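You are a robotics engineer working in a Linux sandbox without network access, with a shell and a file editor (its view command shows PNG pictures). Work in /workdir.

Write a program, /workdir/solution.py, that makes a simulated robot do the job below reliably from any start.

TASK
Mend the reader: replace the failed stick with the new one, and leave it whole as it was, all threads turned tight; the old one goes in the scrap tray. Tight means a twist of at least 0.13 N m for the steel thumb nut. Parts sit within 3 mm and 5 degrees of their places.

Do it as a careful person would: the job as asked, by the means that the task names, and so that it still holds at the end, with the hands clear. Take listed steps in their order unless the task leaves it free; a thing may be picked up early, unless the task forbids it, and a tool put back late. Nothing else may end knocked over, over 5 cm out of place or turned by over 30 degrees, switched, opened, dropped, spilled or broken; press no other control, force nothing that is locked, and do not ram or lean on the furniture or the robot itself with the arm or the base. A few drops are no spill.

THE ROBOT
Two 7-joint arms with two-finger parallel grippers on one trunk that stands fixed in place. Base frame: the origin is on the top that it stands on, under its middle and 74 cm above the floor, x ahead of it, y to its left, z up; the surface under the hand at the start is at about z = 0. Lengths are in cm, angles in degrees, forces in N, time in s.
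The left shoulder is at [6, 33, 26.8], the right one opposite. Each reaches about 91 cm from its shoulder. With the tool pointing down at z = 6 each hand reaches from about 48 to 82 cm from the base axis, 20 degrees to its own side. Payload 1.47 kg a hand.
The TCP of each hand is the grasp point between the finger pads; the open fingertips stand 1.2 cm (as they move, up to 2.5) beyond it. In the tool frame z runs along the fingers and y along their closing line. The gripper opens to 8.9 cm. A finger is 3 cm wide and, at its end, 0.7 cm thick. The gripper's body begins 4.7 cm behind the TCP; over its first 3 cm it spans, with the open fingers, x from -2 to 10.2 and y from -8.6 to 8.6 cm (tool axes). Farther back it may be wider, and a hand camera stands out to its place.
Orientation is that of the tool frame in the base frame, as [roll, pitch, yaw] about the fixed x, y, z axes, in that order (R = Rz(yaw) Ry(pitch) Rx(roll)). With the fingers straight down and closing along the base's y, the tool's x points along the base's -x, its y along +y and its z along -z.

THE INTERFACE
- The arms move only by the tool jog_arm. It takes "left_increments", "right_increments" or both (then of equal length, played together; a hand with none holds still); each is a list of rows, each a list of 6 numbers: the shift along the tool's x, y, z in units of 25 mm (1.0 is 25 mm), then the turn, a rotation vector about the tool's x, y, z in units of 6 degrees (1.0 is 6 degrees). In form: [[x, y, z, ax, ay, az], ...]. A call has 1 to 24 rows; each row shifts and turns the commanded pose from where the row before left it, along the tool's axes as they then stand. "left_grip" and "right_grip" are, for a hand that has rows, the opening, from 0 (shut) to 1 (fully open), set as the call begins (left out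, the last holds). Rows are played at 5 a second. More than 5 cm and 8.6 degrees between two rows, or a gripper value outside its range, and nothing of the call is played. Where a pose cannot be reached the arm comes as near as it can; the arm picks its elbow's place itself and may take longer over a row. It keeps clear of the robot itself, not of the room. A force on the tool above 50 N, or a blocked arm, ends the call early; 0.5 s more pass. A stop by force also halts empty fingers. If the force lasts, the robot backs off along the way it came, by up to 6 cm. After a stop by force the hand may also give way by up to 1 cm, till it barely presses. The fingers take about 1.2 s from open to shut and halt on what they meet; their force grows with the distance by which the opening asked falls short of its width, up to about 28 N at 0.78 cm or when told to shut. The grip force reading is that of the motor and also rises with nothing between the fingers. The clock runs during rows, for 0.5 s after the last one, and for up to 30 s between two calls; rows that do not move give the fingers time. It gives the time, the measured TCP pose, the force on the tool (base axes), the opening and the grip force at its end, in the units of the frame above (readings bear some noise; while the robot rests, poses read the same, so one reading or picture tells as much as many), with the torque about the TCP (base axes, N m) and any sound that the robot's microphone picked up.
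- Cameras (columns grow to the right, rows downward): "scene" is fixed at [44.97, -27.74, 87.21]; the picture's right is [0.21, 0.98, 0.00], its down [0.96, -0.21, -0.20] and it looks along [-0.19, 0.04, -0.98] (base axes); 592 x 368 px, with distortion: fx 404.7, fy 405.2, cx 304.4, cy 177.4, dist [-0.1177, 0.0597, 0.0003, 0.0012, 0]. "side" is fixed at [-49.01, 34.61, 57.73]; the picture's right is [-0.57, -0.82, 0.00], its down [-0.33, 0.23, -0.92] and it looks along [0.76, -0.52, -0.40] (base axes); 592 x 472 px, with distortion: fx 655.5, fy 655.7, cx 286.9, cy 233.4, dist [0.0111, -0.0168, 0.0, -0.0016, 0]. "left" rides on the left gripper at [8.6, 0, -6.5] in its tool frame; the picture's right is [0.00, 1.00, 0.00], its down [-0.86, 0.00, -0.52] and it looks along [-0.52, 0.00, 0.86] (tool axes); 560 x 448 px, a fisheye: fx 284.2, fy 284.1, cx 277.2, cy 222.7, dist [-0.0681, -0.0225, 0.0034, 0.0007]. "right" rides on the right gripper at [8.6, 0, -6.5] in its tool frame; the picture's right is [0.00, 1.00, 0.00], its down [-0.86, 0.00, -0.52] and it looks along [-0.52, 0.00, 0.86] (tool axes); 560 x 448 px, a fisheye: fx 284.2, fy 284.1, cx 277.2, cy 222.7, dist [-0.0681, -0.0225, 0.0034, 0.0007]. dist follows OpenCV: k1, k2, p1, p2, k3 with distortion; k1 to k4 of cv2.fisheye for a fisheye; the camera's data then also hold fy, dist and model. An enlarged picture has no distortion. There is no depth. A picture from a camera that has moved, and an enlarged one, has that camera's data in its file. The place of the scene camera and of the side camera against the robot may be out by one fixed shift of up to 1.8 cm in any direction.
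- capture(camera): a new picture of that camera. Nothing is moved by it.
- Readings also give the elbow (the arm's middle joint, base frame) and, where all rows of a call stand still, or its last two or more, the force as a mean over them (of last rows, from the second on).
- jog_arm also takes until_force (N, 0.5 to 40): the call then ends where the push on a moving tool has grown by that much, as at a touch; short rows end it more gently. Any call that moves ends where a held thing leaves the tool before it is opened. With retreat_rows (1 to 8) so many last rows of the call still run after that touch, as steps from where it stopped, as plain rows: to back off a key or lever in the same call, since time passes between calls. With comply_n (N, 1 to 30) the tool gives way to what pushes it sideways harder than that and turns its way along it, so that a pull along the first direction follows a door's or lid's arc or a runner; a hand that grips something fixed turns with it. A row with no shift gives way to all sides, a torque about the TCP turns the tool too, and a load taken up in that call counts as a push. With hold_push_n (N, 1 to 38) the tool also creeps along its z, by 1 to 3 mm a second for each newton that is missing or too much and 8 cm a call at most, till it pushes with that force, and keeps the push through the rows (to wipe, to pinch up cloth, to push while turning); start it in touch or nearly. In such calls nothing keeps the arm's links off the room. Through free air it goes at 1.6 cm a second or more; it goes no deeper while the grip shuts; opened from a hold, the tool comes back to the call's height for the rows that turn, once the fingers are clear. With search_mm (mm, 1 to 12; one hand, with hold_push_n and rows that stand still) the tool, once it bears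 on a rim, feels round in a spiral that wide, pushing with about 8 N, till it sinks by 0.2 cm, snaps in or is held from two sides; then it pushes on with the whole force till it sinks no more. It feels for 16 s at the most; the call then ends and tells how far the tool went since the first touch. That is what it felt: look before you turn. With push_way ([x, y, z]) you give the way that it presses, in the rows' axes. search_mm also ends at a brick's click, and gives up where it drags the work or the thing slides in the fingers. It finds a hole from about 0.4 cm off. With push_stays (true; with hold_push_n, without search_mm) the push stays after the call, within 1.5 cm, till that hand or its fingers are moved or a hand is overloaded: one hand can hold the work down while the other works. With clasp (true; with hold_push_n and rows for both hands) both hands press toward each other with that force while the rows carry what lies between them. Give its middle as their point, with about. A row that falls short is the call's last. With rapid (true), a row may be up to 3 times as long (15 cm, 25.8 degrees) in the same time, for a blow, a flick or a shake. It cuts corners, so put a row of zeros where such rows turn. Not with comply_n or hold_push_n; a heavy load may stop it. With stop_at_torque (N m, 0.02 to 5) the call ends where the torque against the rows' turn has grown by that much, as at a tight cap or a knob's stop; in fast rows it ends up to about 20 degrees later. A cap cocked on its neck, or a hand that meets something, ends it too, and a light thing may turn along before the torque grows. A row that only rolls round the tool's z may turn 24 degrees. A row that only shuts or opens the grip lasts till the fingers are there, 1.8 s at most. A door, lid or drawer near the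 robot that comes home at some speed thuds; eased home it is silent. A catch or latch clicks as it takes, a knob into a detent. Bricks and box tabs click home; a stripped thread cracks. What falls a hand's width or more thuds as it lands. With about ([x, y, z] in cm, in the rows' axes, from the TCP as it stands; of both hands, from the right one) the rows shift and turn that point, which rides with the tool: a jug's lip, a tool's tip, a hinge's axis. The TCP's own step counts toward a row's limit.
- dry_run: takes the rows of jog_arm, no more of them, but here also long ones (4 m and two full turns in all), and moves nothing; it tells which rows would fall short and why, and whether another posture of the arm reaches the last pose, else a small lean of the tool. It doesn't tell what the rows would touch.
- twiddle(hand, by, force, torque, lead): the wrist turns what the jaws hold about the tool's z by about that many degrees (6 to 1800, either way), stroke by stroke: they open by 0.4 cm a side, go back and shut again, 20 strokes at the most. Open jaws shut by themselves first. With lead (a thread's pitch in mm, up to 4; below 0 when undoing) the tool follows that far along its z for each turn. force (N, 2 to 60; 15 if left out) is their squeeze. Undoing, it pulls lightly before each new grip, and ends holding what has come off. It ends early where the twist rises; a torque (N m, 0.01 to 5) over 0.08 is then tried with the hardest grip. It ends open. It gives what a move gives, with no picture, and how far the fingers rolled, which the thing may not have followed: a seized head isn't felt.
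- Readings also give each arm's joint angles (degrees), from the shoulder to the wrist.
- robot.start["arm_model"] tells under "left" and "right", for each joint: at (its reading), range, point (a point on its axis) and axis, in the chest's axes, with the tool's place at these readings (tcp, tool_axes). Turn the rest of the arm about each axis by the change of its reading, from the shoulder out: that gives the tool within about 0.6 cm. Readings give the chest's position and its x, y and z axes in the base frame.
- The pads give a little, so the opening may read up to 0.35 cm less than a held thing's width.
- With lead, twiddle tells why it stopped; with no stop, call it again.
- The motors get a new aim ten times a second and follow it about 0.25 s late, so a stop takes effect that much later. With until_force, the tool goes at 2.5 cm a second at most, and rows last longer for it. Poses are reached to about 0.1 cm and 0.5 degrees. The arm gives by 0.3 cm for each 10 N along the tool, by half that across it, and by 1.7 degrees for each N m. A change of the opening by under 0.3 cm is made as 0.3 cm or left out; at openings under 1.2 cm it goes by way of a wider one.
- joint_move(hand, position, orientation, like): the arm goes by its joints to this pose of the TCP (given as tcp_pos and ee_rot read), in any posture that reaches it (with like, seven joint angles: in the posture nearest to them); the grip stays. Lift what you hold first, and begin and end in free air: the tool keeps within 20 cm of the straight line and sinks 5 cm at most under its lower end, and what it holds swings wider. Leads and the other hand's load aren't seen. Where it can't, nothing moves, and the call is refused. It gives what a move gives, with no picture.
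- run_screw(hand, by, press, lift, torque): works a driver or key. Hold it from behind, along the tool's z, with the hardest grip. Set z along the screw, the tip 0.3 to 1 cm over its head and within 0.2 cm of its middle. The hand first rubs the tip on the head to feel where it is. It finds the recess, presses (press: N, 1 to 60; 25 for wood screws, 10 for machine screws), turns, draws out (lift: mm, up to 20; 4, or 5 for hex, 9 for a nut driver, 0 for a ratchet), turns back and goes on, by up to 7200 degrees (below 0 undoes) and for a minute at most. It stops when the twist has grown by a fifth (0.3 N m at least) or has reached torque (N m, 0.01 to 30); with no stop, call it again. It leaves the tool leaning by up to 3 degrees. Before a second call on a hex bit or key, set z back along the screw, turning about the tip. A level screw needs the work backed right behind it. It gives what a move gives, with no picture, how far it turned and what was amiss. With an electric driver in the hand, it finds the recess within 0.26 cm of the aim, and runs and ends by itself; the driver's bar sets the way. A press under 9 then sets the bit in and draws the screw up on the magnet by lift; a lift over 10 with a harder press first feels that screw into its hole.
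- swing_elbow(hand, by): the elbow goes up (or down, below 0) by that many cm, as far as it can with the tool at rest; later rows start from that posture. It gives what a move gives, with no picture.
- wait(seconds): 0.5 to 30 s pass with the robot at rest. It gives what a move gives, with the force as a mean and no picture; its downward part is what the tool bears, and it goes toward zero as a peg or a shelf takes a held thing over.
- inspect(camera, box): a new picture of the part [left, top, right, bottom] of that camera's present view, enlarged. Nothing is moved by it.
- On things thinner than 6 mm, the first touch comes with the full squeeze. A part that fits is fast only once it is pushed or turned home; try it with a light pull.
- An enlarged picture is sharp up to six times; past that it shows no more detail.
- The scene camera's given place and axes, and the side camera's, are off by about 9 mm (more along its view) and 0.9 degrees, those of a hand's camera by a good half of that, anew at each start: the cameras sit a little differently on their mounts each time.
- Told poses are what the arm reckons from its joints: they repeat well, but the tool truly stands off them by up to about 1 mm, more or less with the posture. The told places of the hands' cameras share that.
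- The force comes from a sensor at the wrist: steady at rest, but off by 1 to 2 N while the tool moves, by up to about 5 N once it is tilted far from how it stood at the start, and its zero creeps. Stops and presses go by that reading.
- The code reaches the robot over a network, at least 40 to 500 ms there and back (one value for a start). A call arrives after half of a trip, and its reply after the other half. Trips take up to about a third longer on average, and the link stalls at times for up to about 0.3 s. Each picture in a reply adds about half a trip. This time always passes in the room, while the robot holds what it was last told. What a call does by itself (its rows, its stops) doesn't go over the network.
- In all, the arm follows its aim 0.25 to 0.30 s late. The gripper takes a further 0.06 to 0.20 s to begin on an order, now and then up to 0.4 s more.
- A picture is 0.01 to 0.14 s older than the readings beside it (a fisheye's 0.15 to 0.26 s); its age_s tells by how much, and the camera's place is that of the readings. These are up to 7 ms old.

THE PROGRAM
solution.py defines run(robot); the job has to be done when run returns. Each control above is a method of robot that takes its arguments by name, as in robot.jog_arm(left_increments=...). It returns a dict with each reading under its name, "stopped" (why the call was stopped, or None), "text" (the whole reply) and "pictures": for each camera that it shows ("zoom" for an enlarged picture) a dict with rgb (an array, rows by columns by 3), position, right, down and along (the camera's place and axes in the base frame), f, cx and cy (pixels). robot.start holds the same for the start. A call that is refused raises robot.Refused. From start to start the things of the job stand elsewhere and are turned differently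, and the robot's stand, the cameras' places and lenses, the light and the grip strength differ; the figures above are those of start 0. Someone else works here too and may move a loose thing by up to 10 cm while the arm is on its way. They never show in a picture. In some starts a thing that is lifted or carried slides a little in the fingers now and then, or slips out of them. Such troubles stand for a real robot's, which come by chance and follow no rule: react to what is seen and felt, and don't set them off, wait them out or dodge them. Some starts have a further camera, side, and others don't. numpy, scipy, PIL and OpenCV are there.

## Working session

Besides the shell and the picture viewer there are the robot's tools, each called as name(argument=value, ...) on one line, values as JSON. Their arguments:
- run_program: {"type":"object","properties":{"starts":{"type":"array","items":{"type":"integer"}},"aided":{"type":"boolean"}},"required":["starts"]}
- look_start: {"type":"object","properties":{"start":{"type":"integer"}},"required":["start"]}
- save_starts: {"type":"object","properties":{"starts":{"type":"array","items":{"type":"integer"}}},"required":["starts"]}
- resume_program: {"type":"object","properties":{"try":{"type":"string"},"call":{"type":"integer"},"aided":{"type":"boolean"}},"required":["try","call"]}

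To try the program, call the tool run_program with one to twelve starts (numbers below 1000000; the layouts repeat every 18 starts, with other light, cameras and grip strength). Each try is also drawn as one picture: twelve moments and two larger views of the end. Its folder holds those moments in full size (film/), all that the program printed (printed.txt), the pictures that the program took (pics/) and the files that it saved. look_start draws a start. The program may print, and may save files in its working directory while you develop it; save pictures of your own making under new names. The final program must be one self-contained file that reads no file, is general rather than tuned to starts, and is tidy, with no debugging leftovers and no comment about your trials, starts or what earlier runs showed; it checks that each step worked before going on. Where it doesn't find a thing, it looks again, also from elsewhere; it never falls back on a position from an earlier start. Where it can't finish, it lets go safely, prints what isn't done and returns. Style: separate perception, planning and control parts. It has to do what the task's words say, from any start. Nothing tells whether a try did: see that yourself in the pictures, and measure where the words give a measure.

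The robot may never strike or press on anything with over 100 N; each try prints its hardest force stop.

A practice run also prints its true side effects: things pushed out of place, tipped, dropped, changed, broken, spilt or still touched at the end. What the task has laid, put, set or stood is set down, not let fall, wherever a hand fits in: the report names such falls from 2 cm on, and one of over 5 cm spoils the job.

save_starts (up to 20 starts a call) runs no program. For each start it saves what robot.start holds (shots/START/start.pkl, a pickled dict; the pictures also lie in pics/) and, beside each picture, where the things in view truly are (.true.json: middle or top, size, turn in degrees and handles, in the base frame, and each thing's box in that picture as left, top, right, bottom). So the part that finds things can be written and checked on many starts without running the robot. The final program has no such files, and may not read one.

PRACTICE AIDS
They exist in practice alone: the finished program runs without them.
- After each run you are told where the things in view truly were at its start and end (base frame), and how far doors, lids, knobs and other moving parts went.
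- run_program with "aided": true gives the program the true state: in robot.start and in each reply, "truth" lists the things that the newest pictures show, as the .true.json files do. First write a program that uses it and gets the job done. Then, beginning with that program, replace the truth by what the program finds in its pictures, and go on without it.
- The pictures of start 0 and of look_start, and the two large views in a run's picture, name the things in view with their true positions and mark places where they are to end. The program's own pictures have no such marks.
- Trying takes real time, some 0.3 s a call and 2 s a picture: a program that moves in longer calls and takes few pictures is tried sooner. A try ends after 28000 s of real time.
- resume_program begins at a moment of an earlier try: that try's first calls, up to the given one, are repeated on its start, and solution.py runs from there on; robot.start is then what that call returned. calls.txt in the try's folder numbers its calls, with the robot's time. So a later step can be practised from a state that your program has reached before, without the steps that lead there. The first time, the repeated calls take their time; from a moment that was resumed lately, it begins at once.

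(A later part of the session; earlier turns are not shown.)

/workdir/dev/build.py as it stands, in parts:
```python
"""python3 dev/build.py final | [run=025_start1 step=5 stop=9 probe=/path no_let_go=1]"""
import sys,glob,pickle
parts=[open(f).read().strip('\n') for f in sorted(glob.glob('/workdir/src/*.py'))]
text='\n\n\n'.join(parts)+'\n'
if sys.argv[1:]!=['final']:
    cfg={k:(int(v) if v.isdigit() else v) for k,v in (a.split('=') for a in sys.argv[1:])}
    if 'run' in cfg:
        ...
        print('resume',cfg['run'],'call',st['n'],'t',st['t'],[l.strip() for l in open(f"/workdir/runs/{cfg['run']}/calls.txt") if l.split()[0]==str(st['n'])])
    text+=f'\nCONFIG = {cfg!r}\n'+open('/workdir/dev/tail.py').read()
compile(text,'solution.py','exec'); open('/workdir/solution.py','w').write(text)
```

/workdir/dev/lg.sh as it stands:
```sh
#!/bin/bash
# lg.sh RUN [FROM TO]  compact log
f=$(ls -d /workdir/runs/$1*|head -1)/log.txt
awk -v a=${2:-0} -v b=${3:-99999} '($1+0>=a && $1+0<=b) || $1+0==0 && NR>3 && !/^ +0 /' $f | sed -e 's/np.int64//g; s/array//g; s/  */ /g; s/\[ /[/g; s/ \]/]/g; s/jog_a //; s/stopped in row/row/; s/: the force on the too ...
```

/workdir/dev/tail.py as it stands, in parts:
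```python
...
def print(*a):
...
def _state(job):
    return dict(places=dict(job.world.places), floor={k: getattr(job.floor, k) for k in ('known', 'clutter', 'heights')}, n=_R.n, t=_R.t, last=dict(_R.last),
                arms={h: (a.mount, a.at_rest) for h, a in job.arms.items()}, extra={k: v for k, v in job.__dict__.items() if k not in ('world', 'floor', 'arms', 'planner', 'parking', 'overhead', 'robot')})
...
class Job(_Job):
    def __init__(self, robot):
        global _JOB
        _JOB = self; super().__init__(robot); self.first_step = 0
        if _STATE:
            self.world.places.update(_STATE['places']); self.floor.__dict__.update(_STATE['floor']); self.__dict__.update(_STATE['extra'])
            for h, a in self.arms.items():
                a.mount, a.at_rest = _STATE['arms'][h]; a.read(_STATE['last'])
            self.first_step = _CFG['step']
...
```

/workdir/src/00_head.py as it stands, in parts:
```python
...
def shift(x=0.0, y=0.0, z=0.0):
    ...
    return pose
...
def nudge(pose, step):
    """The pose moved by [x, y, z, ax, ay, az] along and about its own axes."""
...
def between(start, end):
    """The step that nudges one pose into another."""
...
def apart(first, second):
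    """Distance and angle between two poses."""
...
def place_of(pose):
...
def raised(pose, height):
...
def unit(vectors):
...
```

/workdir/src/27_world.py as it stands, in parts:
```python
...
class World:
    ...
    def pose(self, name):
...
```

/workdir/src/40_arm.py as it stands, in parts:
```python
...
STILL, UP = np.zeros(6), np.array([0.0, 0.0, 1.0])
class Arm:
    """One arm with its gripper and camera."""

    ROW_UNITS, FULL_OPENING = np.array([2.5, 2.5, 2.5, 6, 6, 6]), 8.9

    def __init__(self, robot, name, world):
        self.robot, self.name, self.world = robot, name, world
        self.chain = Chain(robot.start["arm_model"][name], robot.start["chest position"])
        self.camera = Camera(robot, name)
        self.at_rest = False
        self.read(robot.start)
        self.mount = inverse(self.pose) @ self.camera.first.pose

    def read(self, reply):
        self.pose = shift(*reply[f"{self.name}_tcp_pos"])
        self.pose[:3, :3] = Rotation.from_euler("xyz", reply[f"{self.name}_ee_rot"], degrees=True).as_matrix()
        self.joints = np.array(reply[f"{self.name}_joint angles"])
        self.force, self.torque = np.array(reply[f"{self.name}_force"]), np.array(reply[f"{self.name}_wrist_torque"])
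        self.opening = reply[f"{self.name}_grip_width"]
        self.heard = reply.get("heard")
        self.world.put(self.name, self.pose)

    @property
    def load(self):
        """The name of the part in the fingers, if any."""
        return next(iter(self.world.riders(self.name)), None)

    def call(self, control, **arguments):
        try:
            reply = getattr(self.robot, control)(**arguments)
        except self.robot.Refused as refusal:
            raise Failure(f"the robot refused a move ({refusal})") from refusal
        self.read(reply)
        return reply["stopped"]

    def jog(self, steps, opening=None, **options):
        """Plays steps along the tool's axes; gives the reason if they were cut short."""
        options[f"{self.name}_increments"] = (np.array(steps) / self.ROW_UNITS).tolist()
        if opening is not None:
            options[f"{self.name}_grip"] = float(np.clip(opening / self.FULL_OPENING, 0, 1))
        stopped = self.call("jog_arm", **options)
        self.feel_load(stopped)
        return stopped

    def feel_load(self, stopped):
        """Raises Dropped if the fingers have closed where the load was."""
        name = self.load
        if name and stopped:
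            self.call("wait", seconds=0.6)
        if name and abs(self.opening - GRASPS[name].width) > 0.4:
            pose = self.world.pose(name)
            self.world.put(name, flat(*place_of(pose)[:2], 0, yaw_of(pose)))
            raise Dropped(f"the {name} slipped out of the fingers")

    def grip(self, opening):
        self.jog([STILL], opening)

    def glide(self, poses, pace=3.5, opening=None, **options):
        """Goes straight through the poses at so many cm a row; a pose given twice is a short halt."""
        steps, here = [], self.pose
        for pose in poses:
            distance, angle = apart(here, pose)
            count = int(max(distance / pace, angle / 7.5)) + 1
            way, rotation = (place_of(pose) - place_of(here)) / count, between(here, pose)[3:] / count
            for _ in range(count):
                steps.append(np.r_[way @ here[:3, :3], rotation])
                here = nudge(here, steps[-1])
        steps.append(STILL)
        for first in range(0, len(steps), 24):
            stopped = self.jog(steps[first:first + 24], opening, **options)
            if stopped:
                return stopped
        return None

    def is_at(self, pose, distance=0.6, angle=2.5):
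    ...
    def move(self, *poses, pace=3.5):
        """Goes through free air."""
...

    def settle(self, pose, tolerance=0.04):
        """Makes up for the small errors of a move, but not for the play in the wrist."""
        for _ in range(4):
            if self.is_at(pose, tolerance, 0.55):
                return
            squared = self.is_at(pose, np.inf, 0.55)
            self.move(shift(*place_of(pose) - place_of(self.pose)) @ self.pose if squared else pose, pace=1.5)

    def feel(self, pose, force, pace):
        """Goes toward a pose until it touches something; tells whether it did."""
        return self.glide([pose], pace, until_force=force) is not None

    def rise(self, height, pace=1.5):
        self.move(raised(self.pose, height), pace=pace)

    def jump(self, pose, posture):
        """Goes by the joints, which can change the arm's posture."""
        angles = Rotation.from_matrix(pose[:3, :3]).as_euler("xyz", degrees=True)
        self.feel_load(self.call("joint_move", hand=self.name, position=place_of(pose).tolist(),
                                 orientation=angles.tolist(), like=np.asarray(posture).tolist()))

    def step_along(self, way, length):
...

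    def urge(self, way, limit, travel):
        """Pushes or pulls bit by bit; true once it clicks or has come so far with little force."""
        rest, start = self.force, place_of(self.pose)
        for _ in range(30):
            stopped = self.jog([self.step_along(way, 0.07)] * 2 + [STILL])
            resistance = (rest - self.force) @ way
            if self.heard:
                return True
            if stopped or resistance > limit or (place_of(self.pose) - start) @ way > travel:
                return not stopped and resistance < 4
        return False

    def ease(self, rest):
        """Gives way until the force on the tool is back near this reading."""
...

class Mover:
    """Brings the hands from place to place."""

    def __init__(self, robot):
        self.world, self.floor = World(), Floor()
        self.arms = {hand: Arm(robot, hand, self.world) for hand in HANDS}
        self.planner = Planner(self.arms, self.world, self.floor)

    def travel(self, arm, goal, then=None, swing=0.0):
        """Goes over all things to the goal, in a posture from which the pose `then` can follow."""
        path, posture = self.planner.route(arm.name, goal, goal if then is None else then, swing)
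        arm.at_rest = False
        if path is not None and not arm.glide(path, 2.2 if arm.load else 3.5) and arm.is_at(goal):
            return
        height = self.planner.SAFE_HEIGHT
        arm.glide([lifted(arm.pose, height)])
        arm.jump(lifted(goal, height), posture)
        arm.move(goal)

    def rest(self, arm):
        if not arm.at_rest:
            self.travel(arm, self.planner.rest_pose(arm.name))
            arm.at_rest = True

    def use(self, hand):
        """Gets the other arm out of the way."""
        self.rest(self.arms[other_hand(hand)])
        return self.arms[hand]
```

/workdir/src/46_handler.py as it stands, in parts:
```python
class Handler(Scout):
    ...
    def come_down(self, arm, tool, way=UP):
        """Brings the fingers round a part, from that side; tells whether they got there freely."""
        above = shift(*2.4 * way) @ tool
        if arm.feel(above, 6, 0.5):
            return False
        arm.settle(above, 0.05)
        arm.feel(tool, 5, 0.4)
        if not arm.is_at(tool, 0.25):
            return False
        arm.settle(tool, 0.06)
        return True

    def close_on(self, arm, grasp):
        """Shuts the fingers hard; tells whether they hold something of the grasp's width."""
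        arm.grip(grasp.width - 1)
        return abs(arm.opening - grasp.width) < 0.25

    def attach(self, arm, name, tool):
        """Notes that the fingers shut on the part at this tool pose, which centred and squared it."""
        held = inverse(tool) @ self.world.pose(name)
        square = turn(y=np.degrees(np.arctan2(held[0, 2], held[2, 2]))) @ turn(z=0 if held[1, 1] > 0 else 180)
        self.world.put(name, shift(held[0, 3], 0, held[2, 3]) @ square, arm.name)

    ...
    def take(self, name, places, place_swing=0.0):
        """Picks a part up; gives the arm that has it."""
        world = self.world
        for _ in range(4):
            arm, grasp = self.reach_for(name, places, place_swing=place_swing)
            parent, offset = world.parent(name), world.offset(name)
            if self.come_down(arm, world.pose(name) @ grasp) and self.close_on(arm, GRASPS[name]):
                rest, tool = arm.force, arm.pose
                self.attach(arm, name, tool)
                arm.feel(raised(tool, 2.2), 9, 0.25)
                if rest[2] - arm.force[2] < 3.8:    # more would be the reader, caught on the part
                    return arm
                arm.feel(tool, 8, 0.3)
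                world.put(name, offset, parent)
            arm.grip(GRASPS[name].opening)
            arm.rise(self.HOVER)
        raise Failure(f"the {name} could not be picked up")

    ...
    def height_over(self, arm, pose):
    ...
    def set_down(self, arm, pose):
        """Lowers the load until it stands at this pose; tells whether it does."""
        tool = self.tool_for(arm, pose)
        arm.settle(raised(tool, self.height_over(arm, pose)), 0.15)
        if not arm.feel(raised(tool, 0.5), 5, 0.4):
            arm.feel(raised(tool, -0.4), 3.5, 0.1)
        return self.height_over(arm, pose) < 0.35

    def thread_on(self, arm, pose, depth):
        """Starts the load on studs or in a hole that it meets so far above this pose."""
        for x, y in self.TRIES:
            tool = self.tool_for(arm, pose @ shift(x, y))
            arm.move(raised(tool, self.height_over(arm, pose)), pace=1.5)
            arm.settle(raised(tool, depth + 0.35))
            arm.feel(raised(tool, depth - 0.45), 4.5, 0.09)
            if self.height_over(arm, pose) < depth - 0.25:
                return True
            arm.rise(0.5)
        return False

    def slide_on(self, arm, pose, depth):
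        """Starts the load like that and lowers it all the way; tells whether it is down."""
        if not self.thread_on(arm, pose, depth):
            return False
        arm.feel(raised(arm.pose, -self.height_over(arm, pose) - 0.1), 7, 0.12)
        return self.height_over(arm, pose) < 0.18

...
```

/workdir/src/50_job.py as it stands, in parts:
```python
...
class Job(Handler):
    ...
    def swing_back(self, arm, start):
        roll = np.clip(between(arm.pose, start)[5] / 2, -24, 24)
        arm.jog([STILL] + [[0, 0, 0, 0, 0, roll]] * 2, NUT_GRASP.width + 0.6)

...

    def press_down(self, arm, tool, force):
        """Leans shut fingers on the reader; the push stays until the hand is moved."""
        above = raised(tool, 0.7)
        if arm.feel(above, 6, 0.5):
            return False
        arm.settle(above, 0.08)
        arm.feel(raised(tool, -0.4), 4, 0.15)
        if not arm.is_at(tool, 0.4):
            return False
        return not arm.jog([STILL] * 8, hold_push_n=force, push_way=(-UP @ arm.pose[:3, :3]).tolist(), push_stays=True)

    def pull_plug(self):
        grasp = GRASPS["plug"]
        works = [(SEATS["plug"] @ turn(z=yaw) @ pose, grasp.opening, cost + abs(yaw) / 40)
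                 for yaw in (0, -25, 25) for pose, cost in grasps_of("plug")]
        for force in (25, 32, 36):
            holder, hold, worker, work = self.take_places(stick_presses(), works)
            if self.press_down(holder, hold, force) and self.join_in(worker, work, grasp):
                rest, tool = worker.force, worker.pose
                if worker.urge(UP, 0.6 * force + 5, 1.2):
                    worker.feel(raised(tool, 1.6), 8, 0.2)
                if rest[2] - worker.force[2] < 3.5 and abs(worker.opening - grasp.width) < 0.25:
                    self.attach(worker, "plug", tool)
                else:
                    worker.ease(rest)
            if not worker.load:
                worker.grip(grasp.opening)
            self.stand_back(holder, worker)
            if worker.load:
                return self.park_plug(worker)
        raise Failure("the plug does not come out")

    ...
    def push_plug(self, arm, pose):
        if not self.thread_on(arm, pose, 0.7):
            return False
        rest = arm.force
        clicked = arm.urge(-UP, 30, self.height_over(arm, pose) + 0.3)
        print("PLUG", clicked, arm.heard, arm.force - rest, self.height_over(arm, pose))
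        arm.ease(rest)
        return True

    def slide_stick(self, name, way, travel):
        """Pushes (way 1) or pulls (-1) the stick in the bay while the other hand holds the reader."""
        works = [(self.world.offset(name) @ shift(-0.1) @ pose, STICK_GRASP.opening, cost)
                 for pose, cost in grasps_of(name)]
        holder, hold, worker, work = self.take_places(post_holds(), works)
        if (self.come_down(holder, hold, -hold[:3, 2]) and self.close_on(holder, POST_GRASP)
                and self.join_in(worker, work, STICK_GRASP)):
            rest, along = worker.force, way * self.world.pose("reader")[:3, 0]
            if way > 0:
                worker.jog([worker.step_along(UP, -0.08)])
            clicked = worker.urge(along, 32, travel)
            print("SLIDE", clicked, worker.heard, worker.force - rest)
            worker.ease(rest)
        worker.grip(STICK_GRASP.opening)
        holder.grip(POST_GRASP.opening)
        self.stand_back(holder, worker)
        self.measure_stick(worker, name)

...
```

View /workdir/runs/027_start19/film.png

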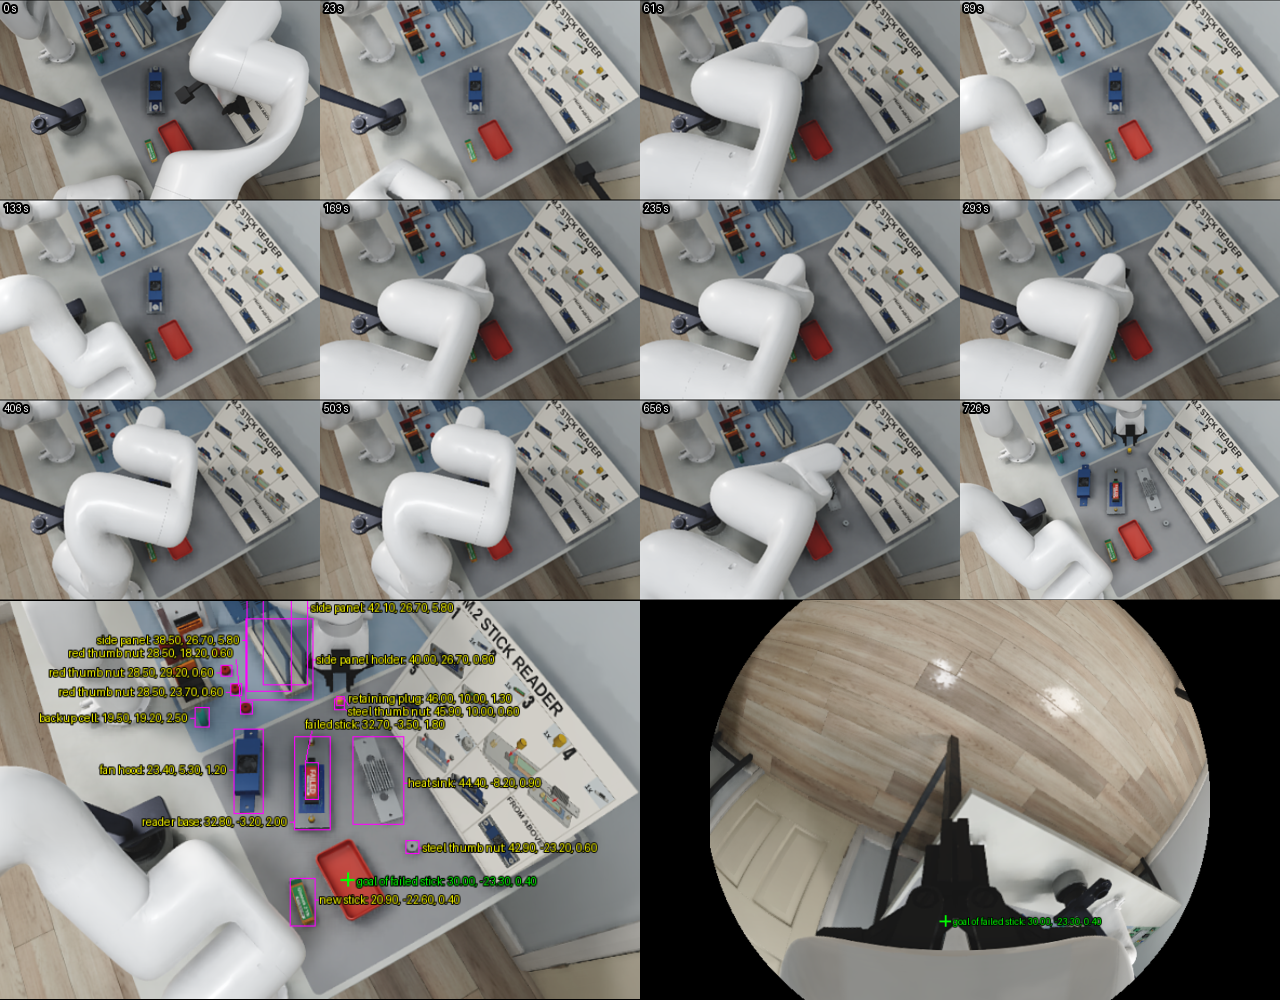

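```bash
cd /workdir && dev/lg.sh 027 325 372 | cut -c1-200
```

```text
 325 565.2 r 1 [0 0 0 0 0 0] grip=6.2 -> [42.84, -23.21, 7.31] [-179.9, 0.6, 62.8] F [-0.2, 0.3, -0.2] T [-0.05, -0.03, -0.01] w 6.2 
 325 565.2 ROUTE ('right', ([32.89, -3.3 , 10.5]), 'top 10.5', ([47., 5., 1., 143., -0., 32., -15.]))
 326 568.7 r 14 [13.15 -17.94 -3.26 -0.06 0.6 -0.12] -> [32.91, -3.32, 10.44] [-180.0, 0.4, 63.0] F [-0.4, 0.5, 0.0] T [-0.08, -0.06, 0.0] w 6.2 q [21 -2 27 141 1 41 -16] 
 327 568.7 RATE reader right 0.98 [32.88 -3.25 0.03] yaw 62.7 moved [0.04 0.02 0.03 0.01 0.07 -0.2] ERR [0.09 -0.05 -0.02] yaw -0.3 tilt 0
 328 570.8 r 6 [0.06 -0.05 2.02 0.02 0.33 0.27] force=6 -> [32.85, -3.25, 8.39] [179.9, -0.1, 63.1] F [-0.6, 0.4, -0.2] T [-0.06, -0.09, -0.01] w 6.2 
 329 572.8 r 7 [0.02 0.03 2.37 0.11 -0.17 0.37] force=5 -> [32.85, -3.3, 5.98] [179.9, -0.1, 62.6] F [-0.2, 0.1, -0.2] T [-0.02, -0.03, 0.0] w 6.2 
 330 573.8 r 2 [0.06 0.01 -0.04 0 0 0] -> [32.91, -3.2, 6.08] [179.9, -0.1, 62.6] F [-0.4, 0.2, -0.1] T [-0.03, -0.06, 0.0] w 6.2 
 331 574.8 r 2 [-0.05 0 0.06 0 0 0] -> [32.85, -3.31, 5.95] [179.9, -0.1, 62.6] F [-0.3, 0.3, 0.0] T [-0.05, -0.05, 0.0] w 6.2 
 332 575.8 r 2 [0.07 0.01 -0.07 0 0 0] -> [32.98, -3.26, 6.08] [179.9, -0.1, 62.6] F [-0.2, 0.0, -0.2] T [0.0, -0.03, -0.01] w 6.2 
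 333 576.8 r 2 [-0.03 -0.09 0.06 0 0 0] -> [32.89, -3.2, 6.05] [179.9, -0.1, 62.6] F [-0.3, 0.2, -0.1] T [-0.03, -0.05, 0.0] w 6.2 
 333 576.8 COME_DOWN True
 334 578.1 r 1 [0 0 0 0 0 0] grip=3.8 -> [32.88, -3.2, 5.95] [179.9, -0.1, 62.6] F [-0.6, 0.1, 0.3] T [0.06, -0.11, 0.0] w 4.8 
 334 578.1 CLOSE_ON True
 335 580.7 r 10 [0 0 -2.2 0 0 0] force=9 -> [32.87, -3.25, 8.13] [179.9, -0.1, 62.6] F [-0.3, 0.1, -0.5] T [-0.02, -0.04, -0.01] w 4.8 
 335 580.7 ROUTE ('right', ([23.41, 5.23, 6.32]), 'top 8.3', ([66., 12., -0., 140., 0., 28., 3.]))
 336 584.2 r 13 [3.2 -12.3 1.8 0.1 0.07 -0.32] -> [23.36, 5.3, 6.31] [179.9, -0.1, 62.6] F [-0.3, 0.0, -0.4] T [0.0, -0.05, 0.0] w 4.8 q [32 9 34 139 -9 34 10] 
 337 584.2 REFIT hood on right True seen 0.31 found 0.94 moved [0 0.01 -0.05 -0.01 -0.31 0.1] ERR [0.03 0.06 -0.07] yaw -0.3 tilt 0
 338 586.6 r 8 [-0.02 0.08 2.43 0.11 -0.24 -0.22] force=5 -> [23.46, 5.24, 3.93] [179.9, 0.0, 63.0] F [-0.2, -0.1, -0.4] T [0.0, -0.04, 0.0] w 4.8 
 339 588.7 r 11 [-0.01 -0.04 0.95 0.11 -0.14 0.18] force=3.5 -> [23.44, 5.29, 3.35] [-179.6, 0.0, 63.0] F [-0.5, -0.3, 0.1] T [-0.03, -0.06, -0.01] w 4.8 STOP row 7 (right hand) touch
 340 589.9 wait ([0.0, -0.1, 0.1], [0.01, 0.0, 0.0]) ([-0.8, -0.5, 1.4], [-0.12, -0.05, -0.02]) 
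 340 589.9 SET_DOWN True
 341 591.0 r 1 [0 0 0 0 0 0] grip=6.2 -> [23.44, 5.29, 3.35] [-179.6, 0.0, 63.0] F [-0.6, -0.2, -0.2] T [0.02, -0.09, -0.01] w 6.17 
 342 592.4 r 4 [0 -0.03 -4.5 0 0 0] -> [23.46, 5.28, 7.83] [-179.6, 0.0, 63.0] F [-0.3, 0.0, -0.1] T [-0.01, -0.05, -0.01] w 6.17 
 343 592.4 RATE hood right 0.98 [23.39 5.27 0] yaw 63.1 moved [0.07 0.03 0 0 0 0.2] ERR [-0.01 -0.03 0] yaw 0.1 tilt 0
 343 592.4 ===== 6 take the heat sink off
 343 592.4 CHOOSE_VISIT ('right', (0)) cpu 1.8
 344 595.8 r 1 [0 0 0 0 0 0] grip=6.0 -> [23.46, 5.29, 7.81] [-179.6, 0.0, 63.0] F [-0.5, 0.1, -0.2] T [-0.01, -0.07, 0.0] w 5.89 
 344 595.8 ROUTE ('right', ([32.89, -3.25, 9.32]), 'top 9.3', ([49., 7., -1., 143., 0., 30., -15.]))
 345 598.8 r 11 [-3.31 12.28 -1.56 -0.39 -0.06 0.27] -> [32.86, -3.28, 9.39] [-179.8, 0.2, 62.6] F [-0.3, 0.0, 0.1] T [-0.01, -0.04, 0.0] w 5.89 q [20 0 28 142 0 39 -15] 
 346 598.8 RATE reader right 0.69 [32.86 -3.23 0.04] yaw 62.7 moved [0.01 0.03 0.04 -0.02 -0.06 -0.01] ERR [0.06 -0.04 -0.01] yaw -0.3 tilt 0
 347 600.8 r 6 [0.04 -0.01 2.16 -0.22 0.26 -0.11] force=6 -> [32.88, -3.21, 7.24] [179.7, 0.2, 62.6] F [-0.5, 0.2, -0.4] T [-0.04, -0.08, 0.0] w 5.89 
 348 603.0 r 8 [-0.03 -0.01 2.41 0.28 0.26 -0.11] force=5 -> [32.93, -3.23, 4.82] [-179.8, -0.3, 62.6] F [-0.2, 0.0, 0.0] T [-0.02, -0.04, 0.0] w 5.89 
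 349 604.0 r 2 [-0.04 -0.06 -0.01 0 0 0] -> [32.93, -3.23, 4.83] [-179.8, -0.3, 62.6] F [-0.2, 0.0, -0.1] T [-0.01, -0.04, 0.0] w 5.89 
 350 605.0 r 2 [-0.04 -0.06 0 0 0 0] -> [32.77, -3.27, 4.84] [-179.8, -0.3, 62.6] F [-0.3, 0.1, -0.1] T [-0.02, -0.05, 0.0] w 5.89 
 351 606.0 r 2 [0.07 0.07 0.01 0 0 0] -> [32.84, -3.16, 4.85] [-179.8, -0.3, 62.6] F [-0.5, 0.0, -0.2] T [-0.01, -0.07, -0.01] w 5.89 
 352 607.0 r 2 [-0.06 0.05 0.02 0 0 0] -> [32.85, -3.32, 4.82] [-179.8, -0.3, 62.6] F [-0.4, 0.2, -0.1] T [-0.04, -0.05, 0.0] w 5.89 
 352 607.0 COME_DOWN True
 353 608.3 r 1 [0 0 0 0 0 0] grip=3.4 -> [32.85, -3.31, 4.83] [-179.8, -0.3, 62.6] F [-1.0, -0.2, 3.4] T [-0.18, 0.08, -0.01] w 4.37 
 353 608.3 CLOSE_ON True
 354 610.9 r 10 [0.01 -0.01 -2.2 0 0 0] force=9 -> [32.84, -3.31, 7.01] [-179.8, -0.3, 62.6] F [-0.6, 0.0, -1.5] T [-0.01, -0.1, -0.01] w 4.37 
 355 613.3 r 9 [-0.01 0.02 2.18 0 0 0] force=8 -> [32.81, -3.3, 4.85] [-179.8, -0.2, 62.6] F [-0.7, 0.0, -1.1] T [-0.02, -0.11, -0.01] w 4.37 
 356 614.5 r 1 [0 0 0 0 0 0] grip=6.0 -> [32.82, -3.29, 4.85] [-179.8, -0.2, 62.6] F [-0.8, 0.2, 0.0] T [-0.03, -0.12, 0.0] w 6.01 
 357 616.1 r 5 [0.02 -0.02 -4.5 0 0 0] -> [32.83, -3.3, 9.35] [-179.8, -0.3, 62.6] F [-0.3, 0.3, -0.3] T [-0.07, -0.04, -0.01] w 6.01 
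 357 616.1 CHOOSE_VISIT ('right', (0)) cpu 1.8
 358 618.6 r 1 [0 0 0 0 0 0] grip=6.0 -> [32.83, -3.3, 9.34] [-179.8, -0.3, 62.6] F [-0.4, 0.2, -0.3] T [-0.04, -0.06, -0.01] w 6.01 
 358 618.6 ROUTE ('right', ([32.86, -3.24, 9.33]), 'top 9.3', ([50., 7., -2., 143., 0., 30., -15.]))
 359 620.6 r 6 [0.07 0 0.01 -0.22 -0.24 -0.11] -> [32.91, -3.27, 9.34] [179.7, -0.3, 63.1] F [-0.6, 0.2, -0.2] T [-0.04, -0.08, -0.01] w 6.01 
 360 620.6 RATE reader right 0.68 [32.88 -3.25 0.03] yaw 62.8 moved [-0.01 -0.02 0.03 -0.39 -0.03 0.07] ERR [0.07 -0.05 -0.02] yaw -0.2 tilt 0
 361 622.6 r 6 [-0.01 -0.08 2.12 -0.1 -0.27 0.31] force=6 -> [32.8, -3.25, 7.22] [179.7, 0.3, 62.6] F [-0.5, 0.3, -0.2] T [-0.05, -0.07, 0.0] w 6.01 
 362 623.6 r 2 [0.03 0.04 0 0 0 0] -> [32.81, -3.24, 7.24] [179.7, 0.2, 62.6] F [-0.6, 0.2, -0.3] T [-0.04, -0.09, 0.0] w 6.01 
 363 625.8 r 8 [0.02 0.02 2.42 -0.1 0.23 -0.18] force=5 -> [32.87, -3.2, 4.8] [179.7, 0.2, 62.6] F [-0.3, 0.1, -0.1] T [-0.03, -0.05, -0.01] w 6.01 
 363 625.8 COME_DOWN True
 364 627.2 r 1 [0 0 0 0 0 0] grip=3.4 -> [32.88, -3.19, 4.81] [179.7, 0.2, 62.6] F [-0.4, 0.3, 0.1] T [-0.03, -0.06, 0.01] w 4.37 
 364 627.2 CLOSE_ON True
 365 629.8 r 10 [-0.01 0.01 -2.2 0 0 0] force=9 -> [32.85, -3.18, 6.93] [179.7, 0.2, 62.6] F [-0.1, 0.0, -1.6] T [0.0, -0.03, -0.01] w 4.37 
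 365 629.8 ROUTE ('right', ([44.4 , -8.2 , 5.58]), 'top 7.5', ([32., 18., 0., 131., -1., 30., -44.]))
 366 633.3 r 13 [-0.61 12.46 1.39 0.24 0.01 -15.13] -> [44.44, -8.12, 5.57] [-180.0, 0.1, 77.8] F [-0.4, 0.1, -1.2] T [-0.02, -0.06, -0.01] w 4.37 q [12 15 21 131 -10 35 -38] 
 367 633.3 REFIT heat sink on right True seen 0.32 found 0.91 moved [-0.02 0.01 0.03 0 0.59 0.12] ERR [0.02 0.02 0.07] yaw -0.1 tilt 0
 368 635.6 r 8 [-0.09 -0.02 2.52 0 0.46 0.19] force=5 -> [44.41, -8.26, 3.07] [179.9, -0.3, 77.8] F [0.0, 0.2, -1.2] T [-0.03, -0.01, 0.0] w 4.37 
 369 638.0 r 11 [0.05 -0.02 0.92 0.1 0.06 0.19] force=3.5 -> [44.47, -8.22, 2.6] [179.9, 0.0, 77.8] F [-0.6, 0.3, 0.3] T [-0.16, -0.09, 0.0] w 4.37 STOP row 9 (right hand) touch
 370 639.1 wait ([-0.3, 0.1, 0.0], [-0.02, -0.05, 0.0]) ([-0.4, 0.4, 0.6], [-0.18, -0.05, -0.01]) 
 370 639.1 SET_DOWN True
 371 640.5 r 1 [0 0 0 0 0 0] grip=6.0 -> [44.46, -8.23, 2.6] [179.7, -0.5, 77.8] F [-0.6, 0.1, -0.2] T [-0.03, -0.09, -0.01] w 6.01 
 372 642.1 r 5 [0.04 0.02 -4.5 0 0 0] -> [44.47, -8.25, 7.11] [179.7, -0.5, 77.8] F [-0.4, 0.1, 0.1] T [-0.04, -0.06, -0.01] w 6.01 
```

```bash
cd /workdir && python3 - <<'EOF'
def sub(f,a,b):
    s=open(f).read(); assert s.count(a)==1,(f,a,s.count(a)); open(f,'w').write(s.replace(a,b))
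def cut(f,a,b,new):
    s=open(f).read(); i=s.index(a); j=s.index(b,i); open(f,'w').write(s[:i]+new+s[j:])
A='src/40_arm.py'
sub(A,'''        self.read(robot.start)
''','''        self.read(robot.start)
        self.aim, self.free_force = self.pose, self.force
''')
sub(A,'''    """One arm with its gripper and camera."""
''','''    """One arm with its gripper and camera.

    pose is where the tool is read to be.  aim is where it was told to be, which is what rows start from.
    """
''')
sub(A,'''        stopped = self.call("jog_arm", **options)
        self.feel_load(stopped)
        return stopped
''','''        stopped = self.call("jog_arm", **options)
        self.track(functools.reduce(nudge, steps, self.aim), stopped)
        return stopped

    def track(self, aim, stopped):
        """Notes the aim after a move.  The tool stands a little off it by chance, so readings count in part."""
        near = not stopped and self.is_at(aim, 0.16, 0.8)
        self.aim = nudge(aim, 0.3 * between(aim, self.pose)) if near else self.pose
        self.feel_load(stopped)
''')
sub(A,'steps, here = [], self.pose','steps, here = [], self.aim')
cut(A,'    def settle(','    def feel(','''    def settle(self, pose):
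        """Goes to a nearby pose and makes up for the small errors of the move."""
        for _ in range(3):
            if np.any(np.greater(apart(self.aim, pose), (0.035, 0.25))):
                self.move(pose, pace=1.5)

''')
sub(A,'self.move(raised(self.pose, height), pace=pace)','self.move(raised(self.aim, height), pace=pace)')
sub(A,'''        self.feel_load(self.call("joint_move", hand=self.name, position=place_of(pose).tolist(),
                                 orientation=angles.tolist(), like=np.asarray(posture).tolist()))''','''        self.track(pose, self.call("joint_move", hand=self.name, position=place_of(pose).tolist(),
                                   orientation=angles.tolist(), like=np.asarray(posture).tolist()))''')
cut(A,'    def urge(','class Mover','''    @property
    def push(self):
        """The force on the tool, less what was read when it was last known to be free."""
        return self.force - self.free_force

    def zero_force(self):
        self.free_force = self.force

    def urge(self, way, limit, travel):
        """Pushes or pulls bit by bit; true once it clicks or has come so far with little force."""
        start = place_of(self.pose)
        for _ in range(30):
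            stopped = self.jog([self.step_along(way, 0.07)] * 2 + [STILL])
            resistance = -self.push @ way
            if self.heard:
                return True
            if stopped or resistance > limit or (place_of(self.pose) - start) @ way > travel:
                return not stopped and resistance < 4
        return False

    def bear(self, force=(0, 0, 0)):
        """Leans on what it touches, or gives way, until the tool bears this force; tells whether it does."""
        start = place_of(self.pose)
        for _ in range(14):
            surplus = self.push - force
            if np.linalg.norm(surplus) < 2.0:
                return True
            step = self.step_along(unit(surplus), min(0.013 * np.linalg.norm(surplus), 0.14))
            if self.jog([step, step, STILL]) or np.linalg.norm(place_of(self.pose) - start) > 0.8:
                break
        return False


''')
H='src/46_handler.py'
cut(H,'        above = shift(*2.4 * way) @ tool','    def attach(','''        above = shift(*2.4 * way) @ tool
        if arm.feel(above, 6, 0.5):
            return False
        arm.settle(above)
        arm.zero_force()
        return not arm.feel(tool, 5, 0.4) and arm.is_at(tool, 0.25) or arm.is_at(tool, 0.12)

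    def close_on(self, arm, grasp):
        """Shuts the fingers hard; tells whether they hold something of the grasp's width."""
        arm.grip(grasp.width - 1)
        return abs(arm.opening - grasp.width) < 0.25

''')
sub(H,'rest, tool = arm.force, arm.pose\n','tool = arm.pose\n')
sub(H,'if rest[2] - arm.force[2] < 3.8:    # more','if arm.push[2] > -4:    # more')
sub(H,'arm.settle(raised(tool, self.height_over(arm, pose)), 0.15)','arm.settle(raised(tool, self.height_over(arm, pose)))')
sub(H,'''            arm.move(raised(tool, self.height_over(arm, pose)), pace=1.5)
            arm.settle(raised(tool, depth + 0.35))
''','''            arm.move(raised(tool, self.height_over(arm, pose)), raised(tool, depth + 0.35), pace=1.5)
            arm.settle(raised(tool, depth + 0.35))
            arm.zero_force()
''')
sub(H,'arm.feel(raised(arm.pose, -self.height_over(arm, pose) - 0.1), 7, 0.12)','arm.feel(raised(arm.aim, -self.height_over(arm, pose) - 0.1), 7, 0.12)')
J='src/50_job.py'
sub(J,'np.clip(between(arm.pose, start)[5] / 2','np.clip(between(arm.aim, start)[5] / 2')
cut(J,'    def press_down(','    def pull_plug','''    def press_down(self, arm, tool, force):
        """Leans shut fingers on the stick, a little toward its socket, so that it stays in there."""
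        above = raised(tool, 0.7)
        if arm.feel(above, 6, 0.5):
            return False
        arm.zero_force()
        arm.feel(raised(tool, -0.4), 4, 0.15)
        return arm.is_at(tool, 0.4) and arm.bear(force * UP - 3 * self.world.pose("reader")[:3, 0])

''')
sub(J,'''                rest, tool = worker.force, worker.pose
''','''                tool = worker.pose
''')
sub(J,'if rest[2] - worker.force[2] < 3.5 and','if worker.push[2] > -3.5 and')
sub(J,'''                    worker.ease(rest)
            if not''','''                    worker.bear()
            holder.bear()
            if not''')
sub(J,'''        rest = arm.force
        clicked = arm.urge(-UP, 30, self.height_over(arm, pose) + 0.3)
        print("PLUG", clicked, arm.heard, arm.force - rest, self.height_over(arm, pose))
        arm.ease(rest)''','''        clicked = arm.urge(-UP, 30, self.height_over(arm, pose) + 0.3)
        print("PLUG", clicked, arm.heard, arm.push, self.height_over(arm, pose))
        arm.bear()''')
sub(J,'rest, along = worker.force, way *','along = way *')
sub(J,'''worker.force - rest)
            worker.ease(rest)''','''worker.push)
            worker.bear()''')
sub('dev/tail.py',"a.read(_STATE['last'])","a.read(_STATE['last']); a.aim = _STATE.get('aims', {}).get(h, a.pose)")
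sub('dev/tail.py',"last=dict(_R.last),","last=dict(_R.last), aims={h: a.aim for h, a in job.arms.items()},")
EOF
python3 dev/build.py run=27 step=8 no_let_go=1; python3 dev/undefined.py
```

```text
resume 027_start19 call 377 t 647.8 ['377 647.9 s inspect']
undefined {}
attrs set()
unused ['lean_of']
long lines [1193, 1203, 1556]
```

resume_program(try="027_start19", call=377, aided=true)

```text
start 19: the program ran to its end; ended at 988 s after 186 calls; force stops 0; side effects: none; picture: runs/028_start19/film.png
truly, at the start (base frame, cm): reader base middle [32.9, -3.1, 2.0], turned -117.0 degrees; heat sink middle [32.9, -3.1, 3.1], turned -117.0 degrees; fan hood middle [32.9, -3.1, 3.8], turned -117.0 degrees; new stick middle [20.9, -22.6, 0.4], turned -9.0 degrees; steel thumb nut middle [36.5, 4.0, 3.5], turned -117.0 degrees; steel thumb nut middle [29.2, -10.2, 3.5], turned -117.0 degrees; scrap tray top [30.0, -23.3, 0.4], turned -90.0 degrees; side panel middle [42.1, 26.7, 5.8], turned -90.0 degrees; side panel middle [38.5, 26.7, 5.8], turned -90.0 degrees; side panel holder middle [40.0, 26.7, 0.8], turned -90.0 degrees; red thumb nut middle [28.5, 18.2, 0.6], turned -90.0 degrees; reader leaflet middle [61.6, -15.6, 13.3], turned -91.0 degrees; red thumb nut middle [28.5, 23.7, 0.6], turned -90.0 degrees; scrap tray middle [30.0, -23.3, 1.1], turned -90.0 degrees; backup cell middle [19.5, 19.2, 2.5], turned -90.0 degrees; red thumb nut middle [28.5, 29.2, 0.6], turned -90.0 degrees
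truly, at the end (base frame, cm): reader base middle [32.7, -3.1, 2.0], turned -117.0 degrees; heat sink middle [44.4, -8.2, 0.9], turned -102.0 degrees; fan hood middle [23.4, 5.3, 1.2], turned -117.0 degrees; new stick middle [32.6, -3.4, 1.8], turned -27.0 degrees; steel thumb nut middle [42.9, -23.2, 0.6], turned -27.0 degrees; failed stick middle [30.0, -23.5, 0.8], turned -180.0 degrees; scrap tray top [30.0, -23.3, 0.4], turned -90.0 degrees; scrap tray middle [30.0, -23.3, 1.1], turned -90.0 degrees; red thumb nut middle [28.5, 18.2, 0.6], turned -90.0 degrees; backup cell middle [19.5, 19.2, 2.5], turned -90.0 degrees; red thumb nut middle [28.5, 23.7, 0.6], turned -90.0 degrees; reader leaflet middle [61.6, -15.6, 13.3], turned -91.0 degrees; side panel middle [38.5, 26.7, 5.8], turned -90.0 degrees; side panel middle [42.1, 26.7, 5.8], turned -90.0 degrees; case fan middle [20.5, 25.7, 2.9], turned -90.0 degrees; side panel holder middle [40.0, 26.7, 0.8], turned -90.0 degrees
== 8 [377 648s] pull the plug
[427 741s] CONFIRM plug True [ 0.01  0.   -0.    0.   -0.    0.  ]
== 9 [427 741s] draw the old stick from its socket
[432 745s] STICK [ 0.01 -0.03  0.02  0.11 -0.1  -0.08]
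[457 808s] SLIDE True pop [-0.9 -1.6 -0.2]
[467 825s] STICK [-0.66 -0.01  0.14  0.02  0.96  0.08]
== 10 [467 825s] put the old stick in the tray
[486 856s] CONFIRM old stick True [ 0.02 -0.02 -0.    0.    0.01 -0.35]
== 11 [486 856s] lay the new stick in
[523 911s] CONFIRM new stick True [ 0.21 -0.02  0.02  0.01  0.03  0.  ]
== 12 [523 911s] push the new stick home
[553 973s] SLIDE True snap [2.4 8.2 3.9]
[563 988s] Could not push the new stick home: the robot refused a move (it found no way there; nothing moved).
[563 988s] Not done: push the new stick home; push the plug in; put the heat sink on; put the hood on; put the first nut on; tighten the first nut; put the second nut on; tighten the second nut; check the work.
END calls 563 sim 988 real 348 cpu 12
```

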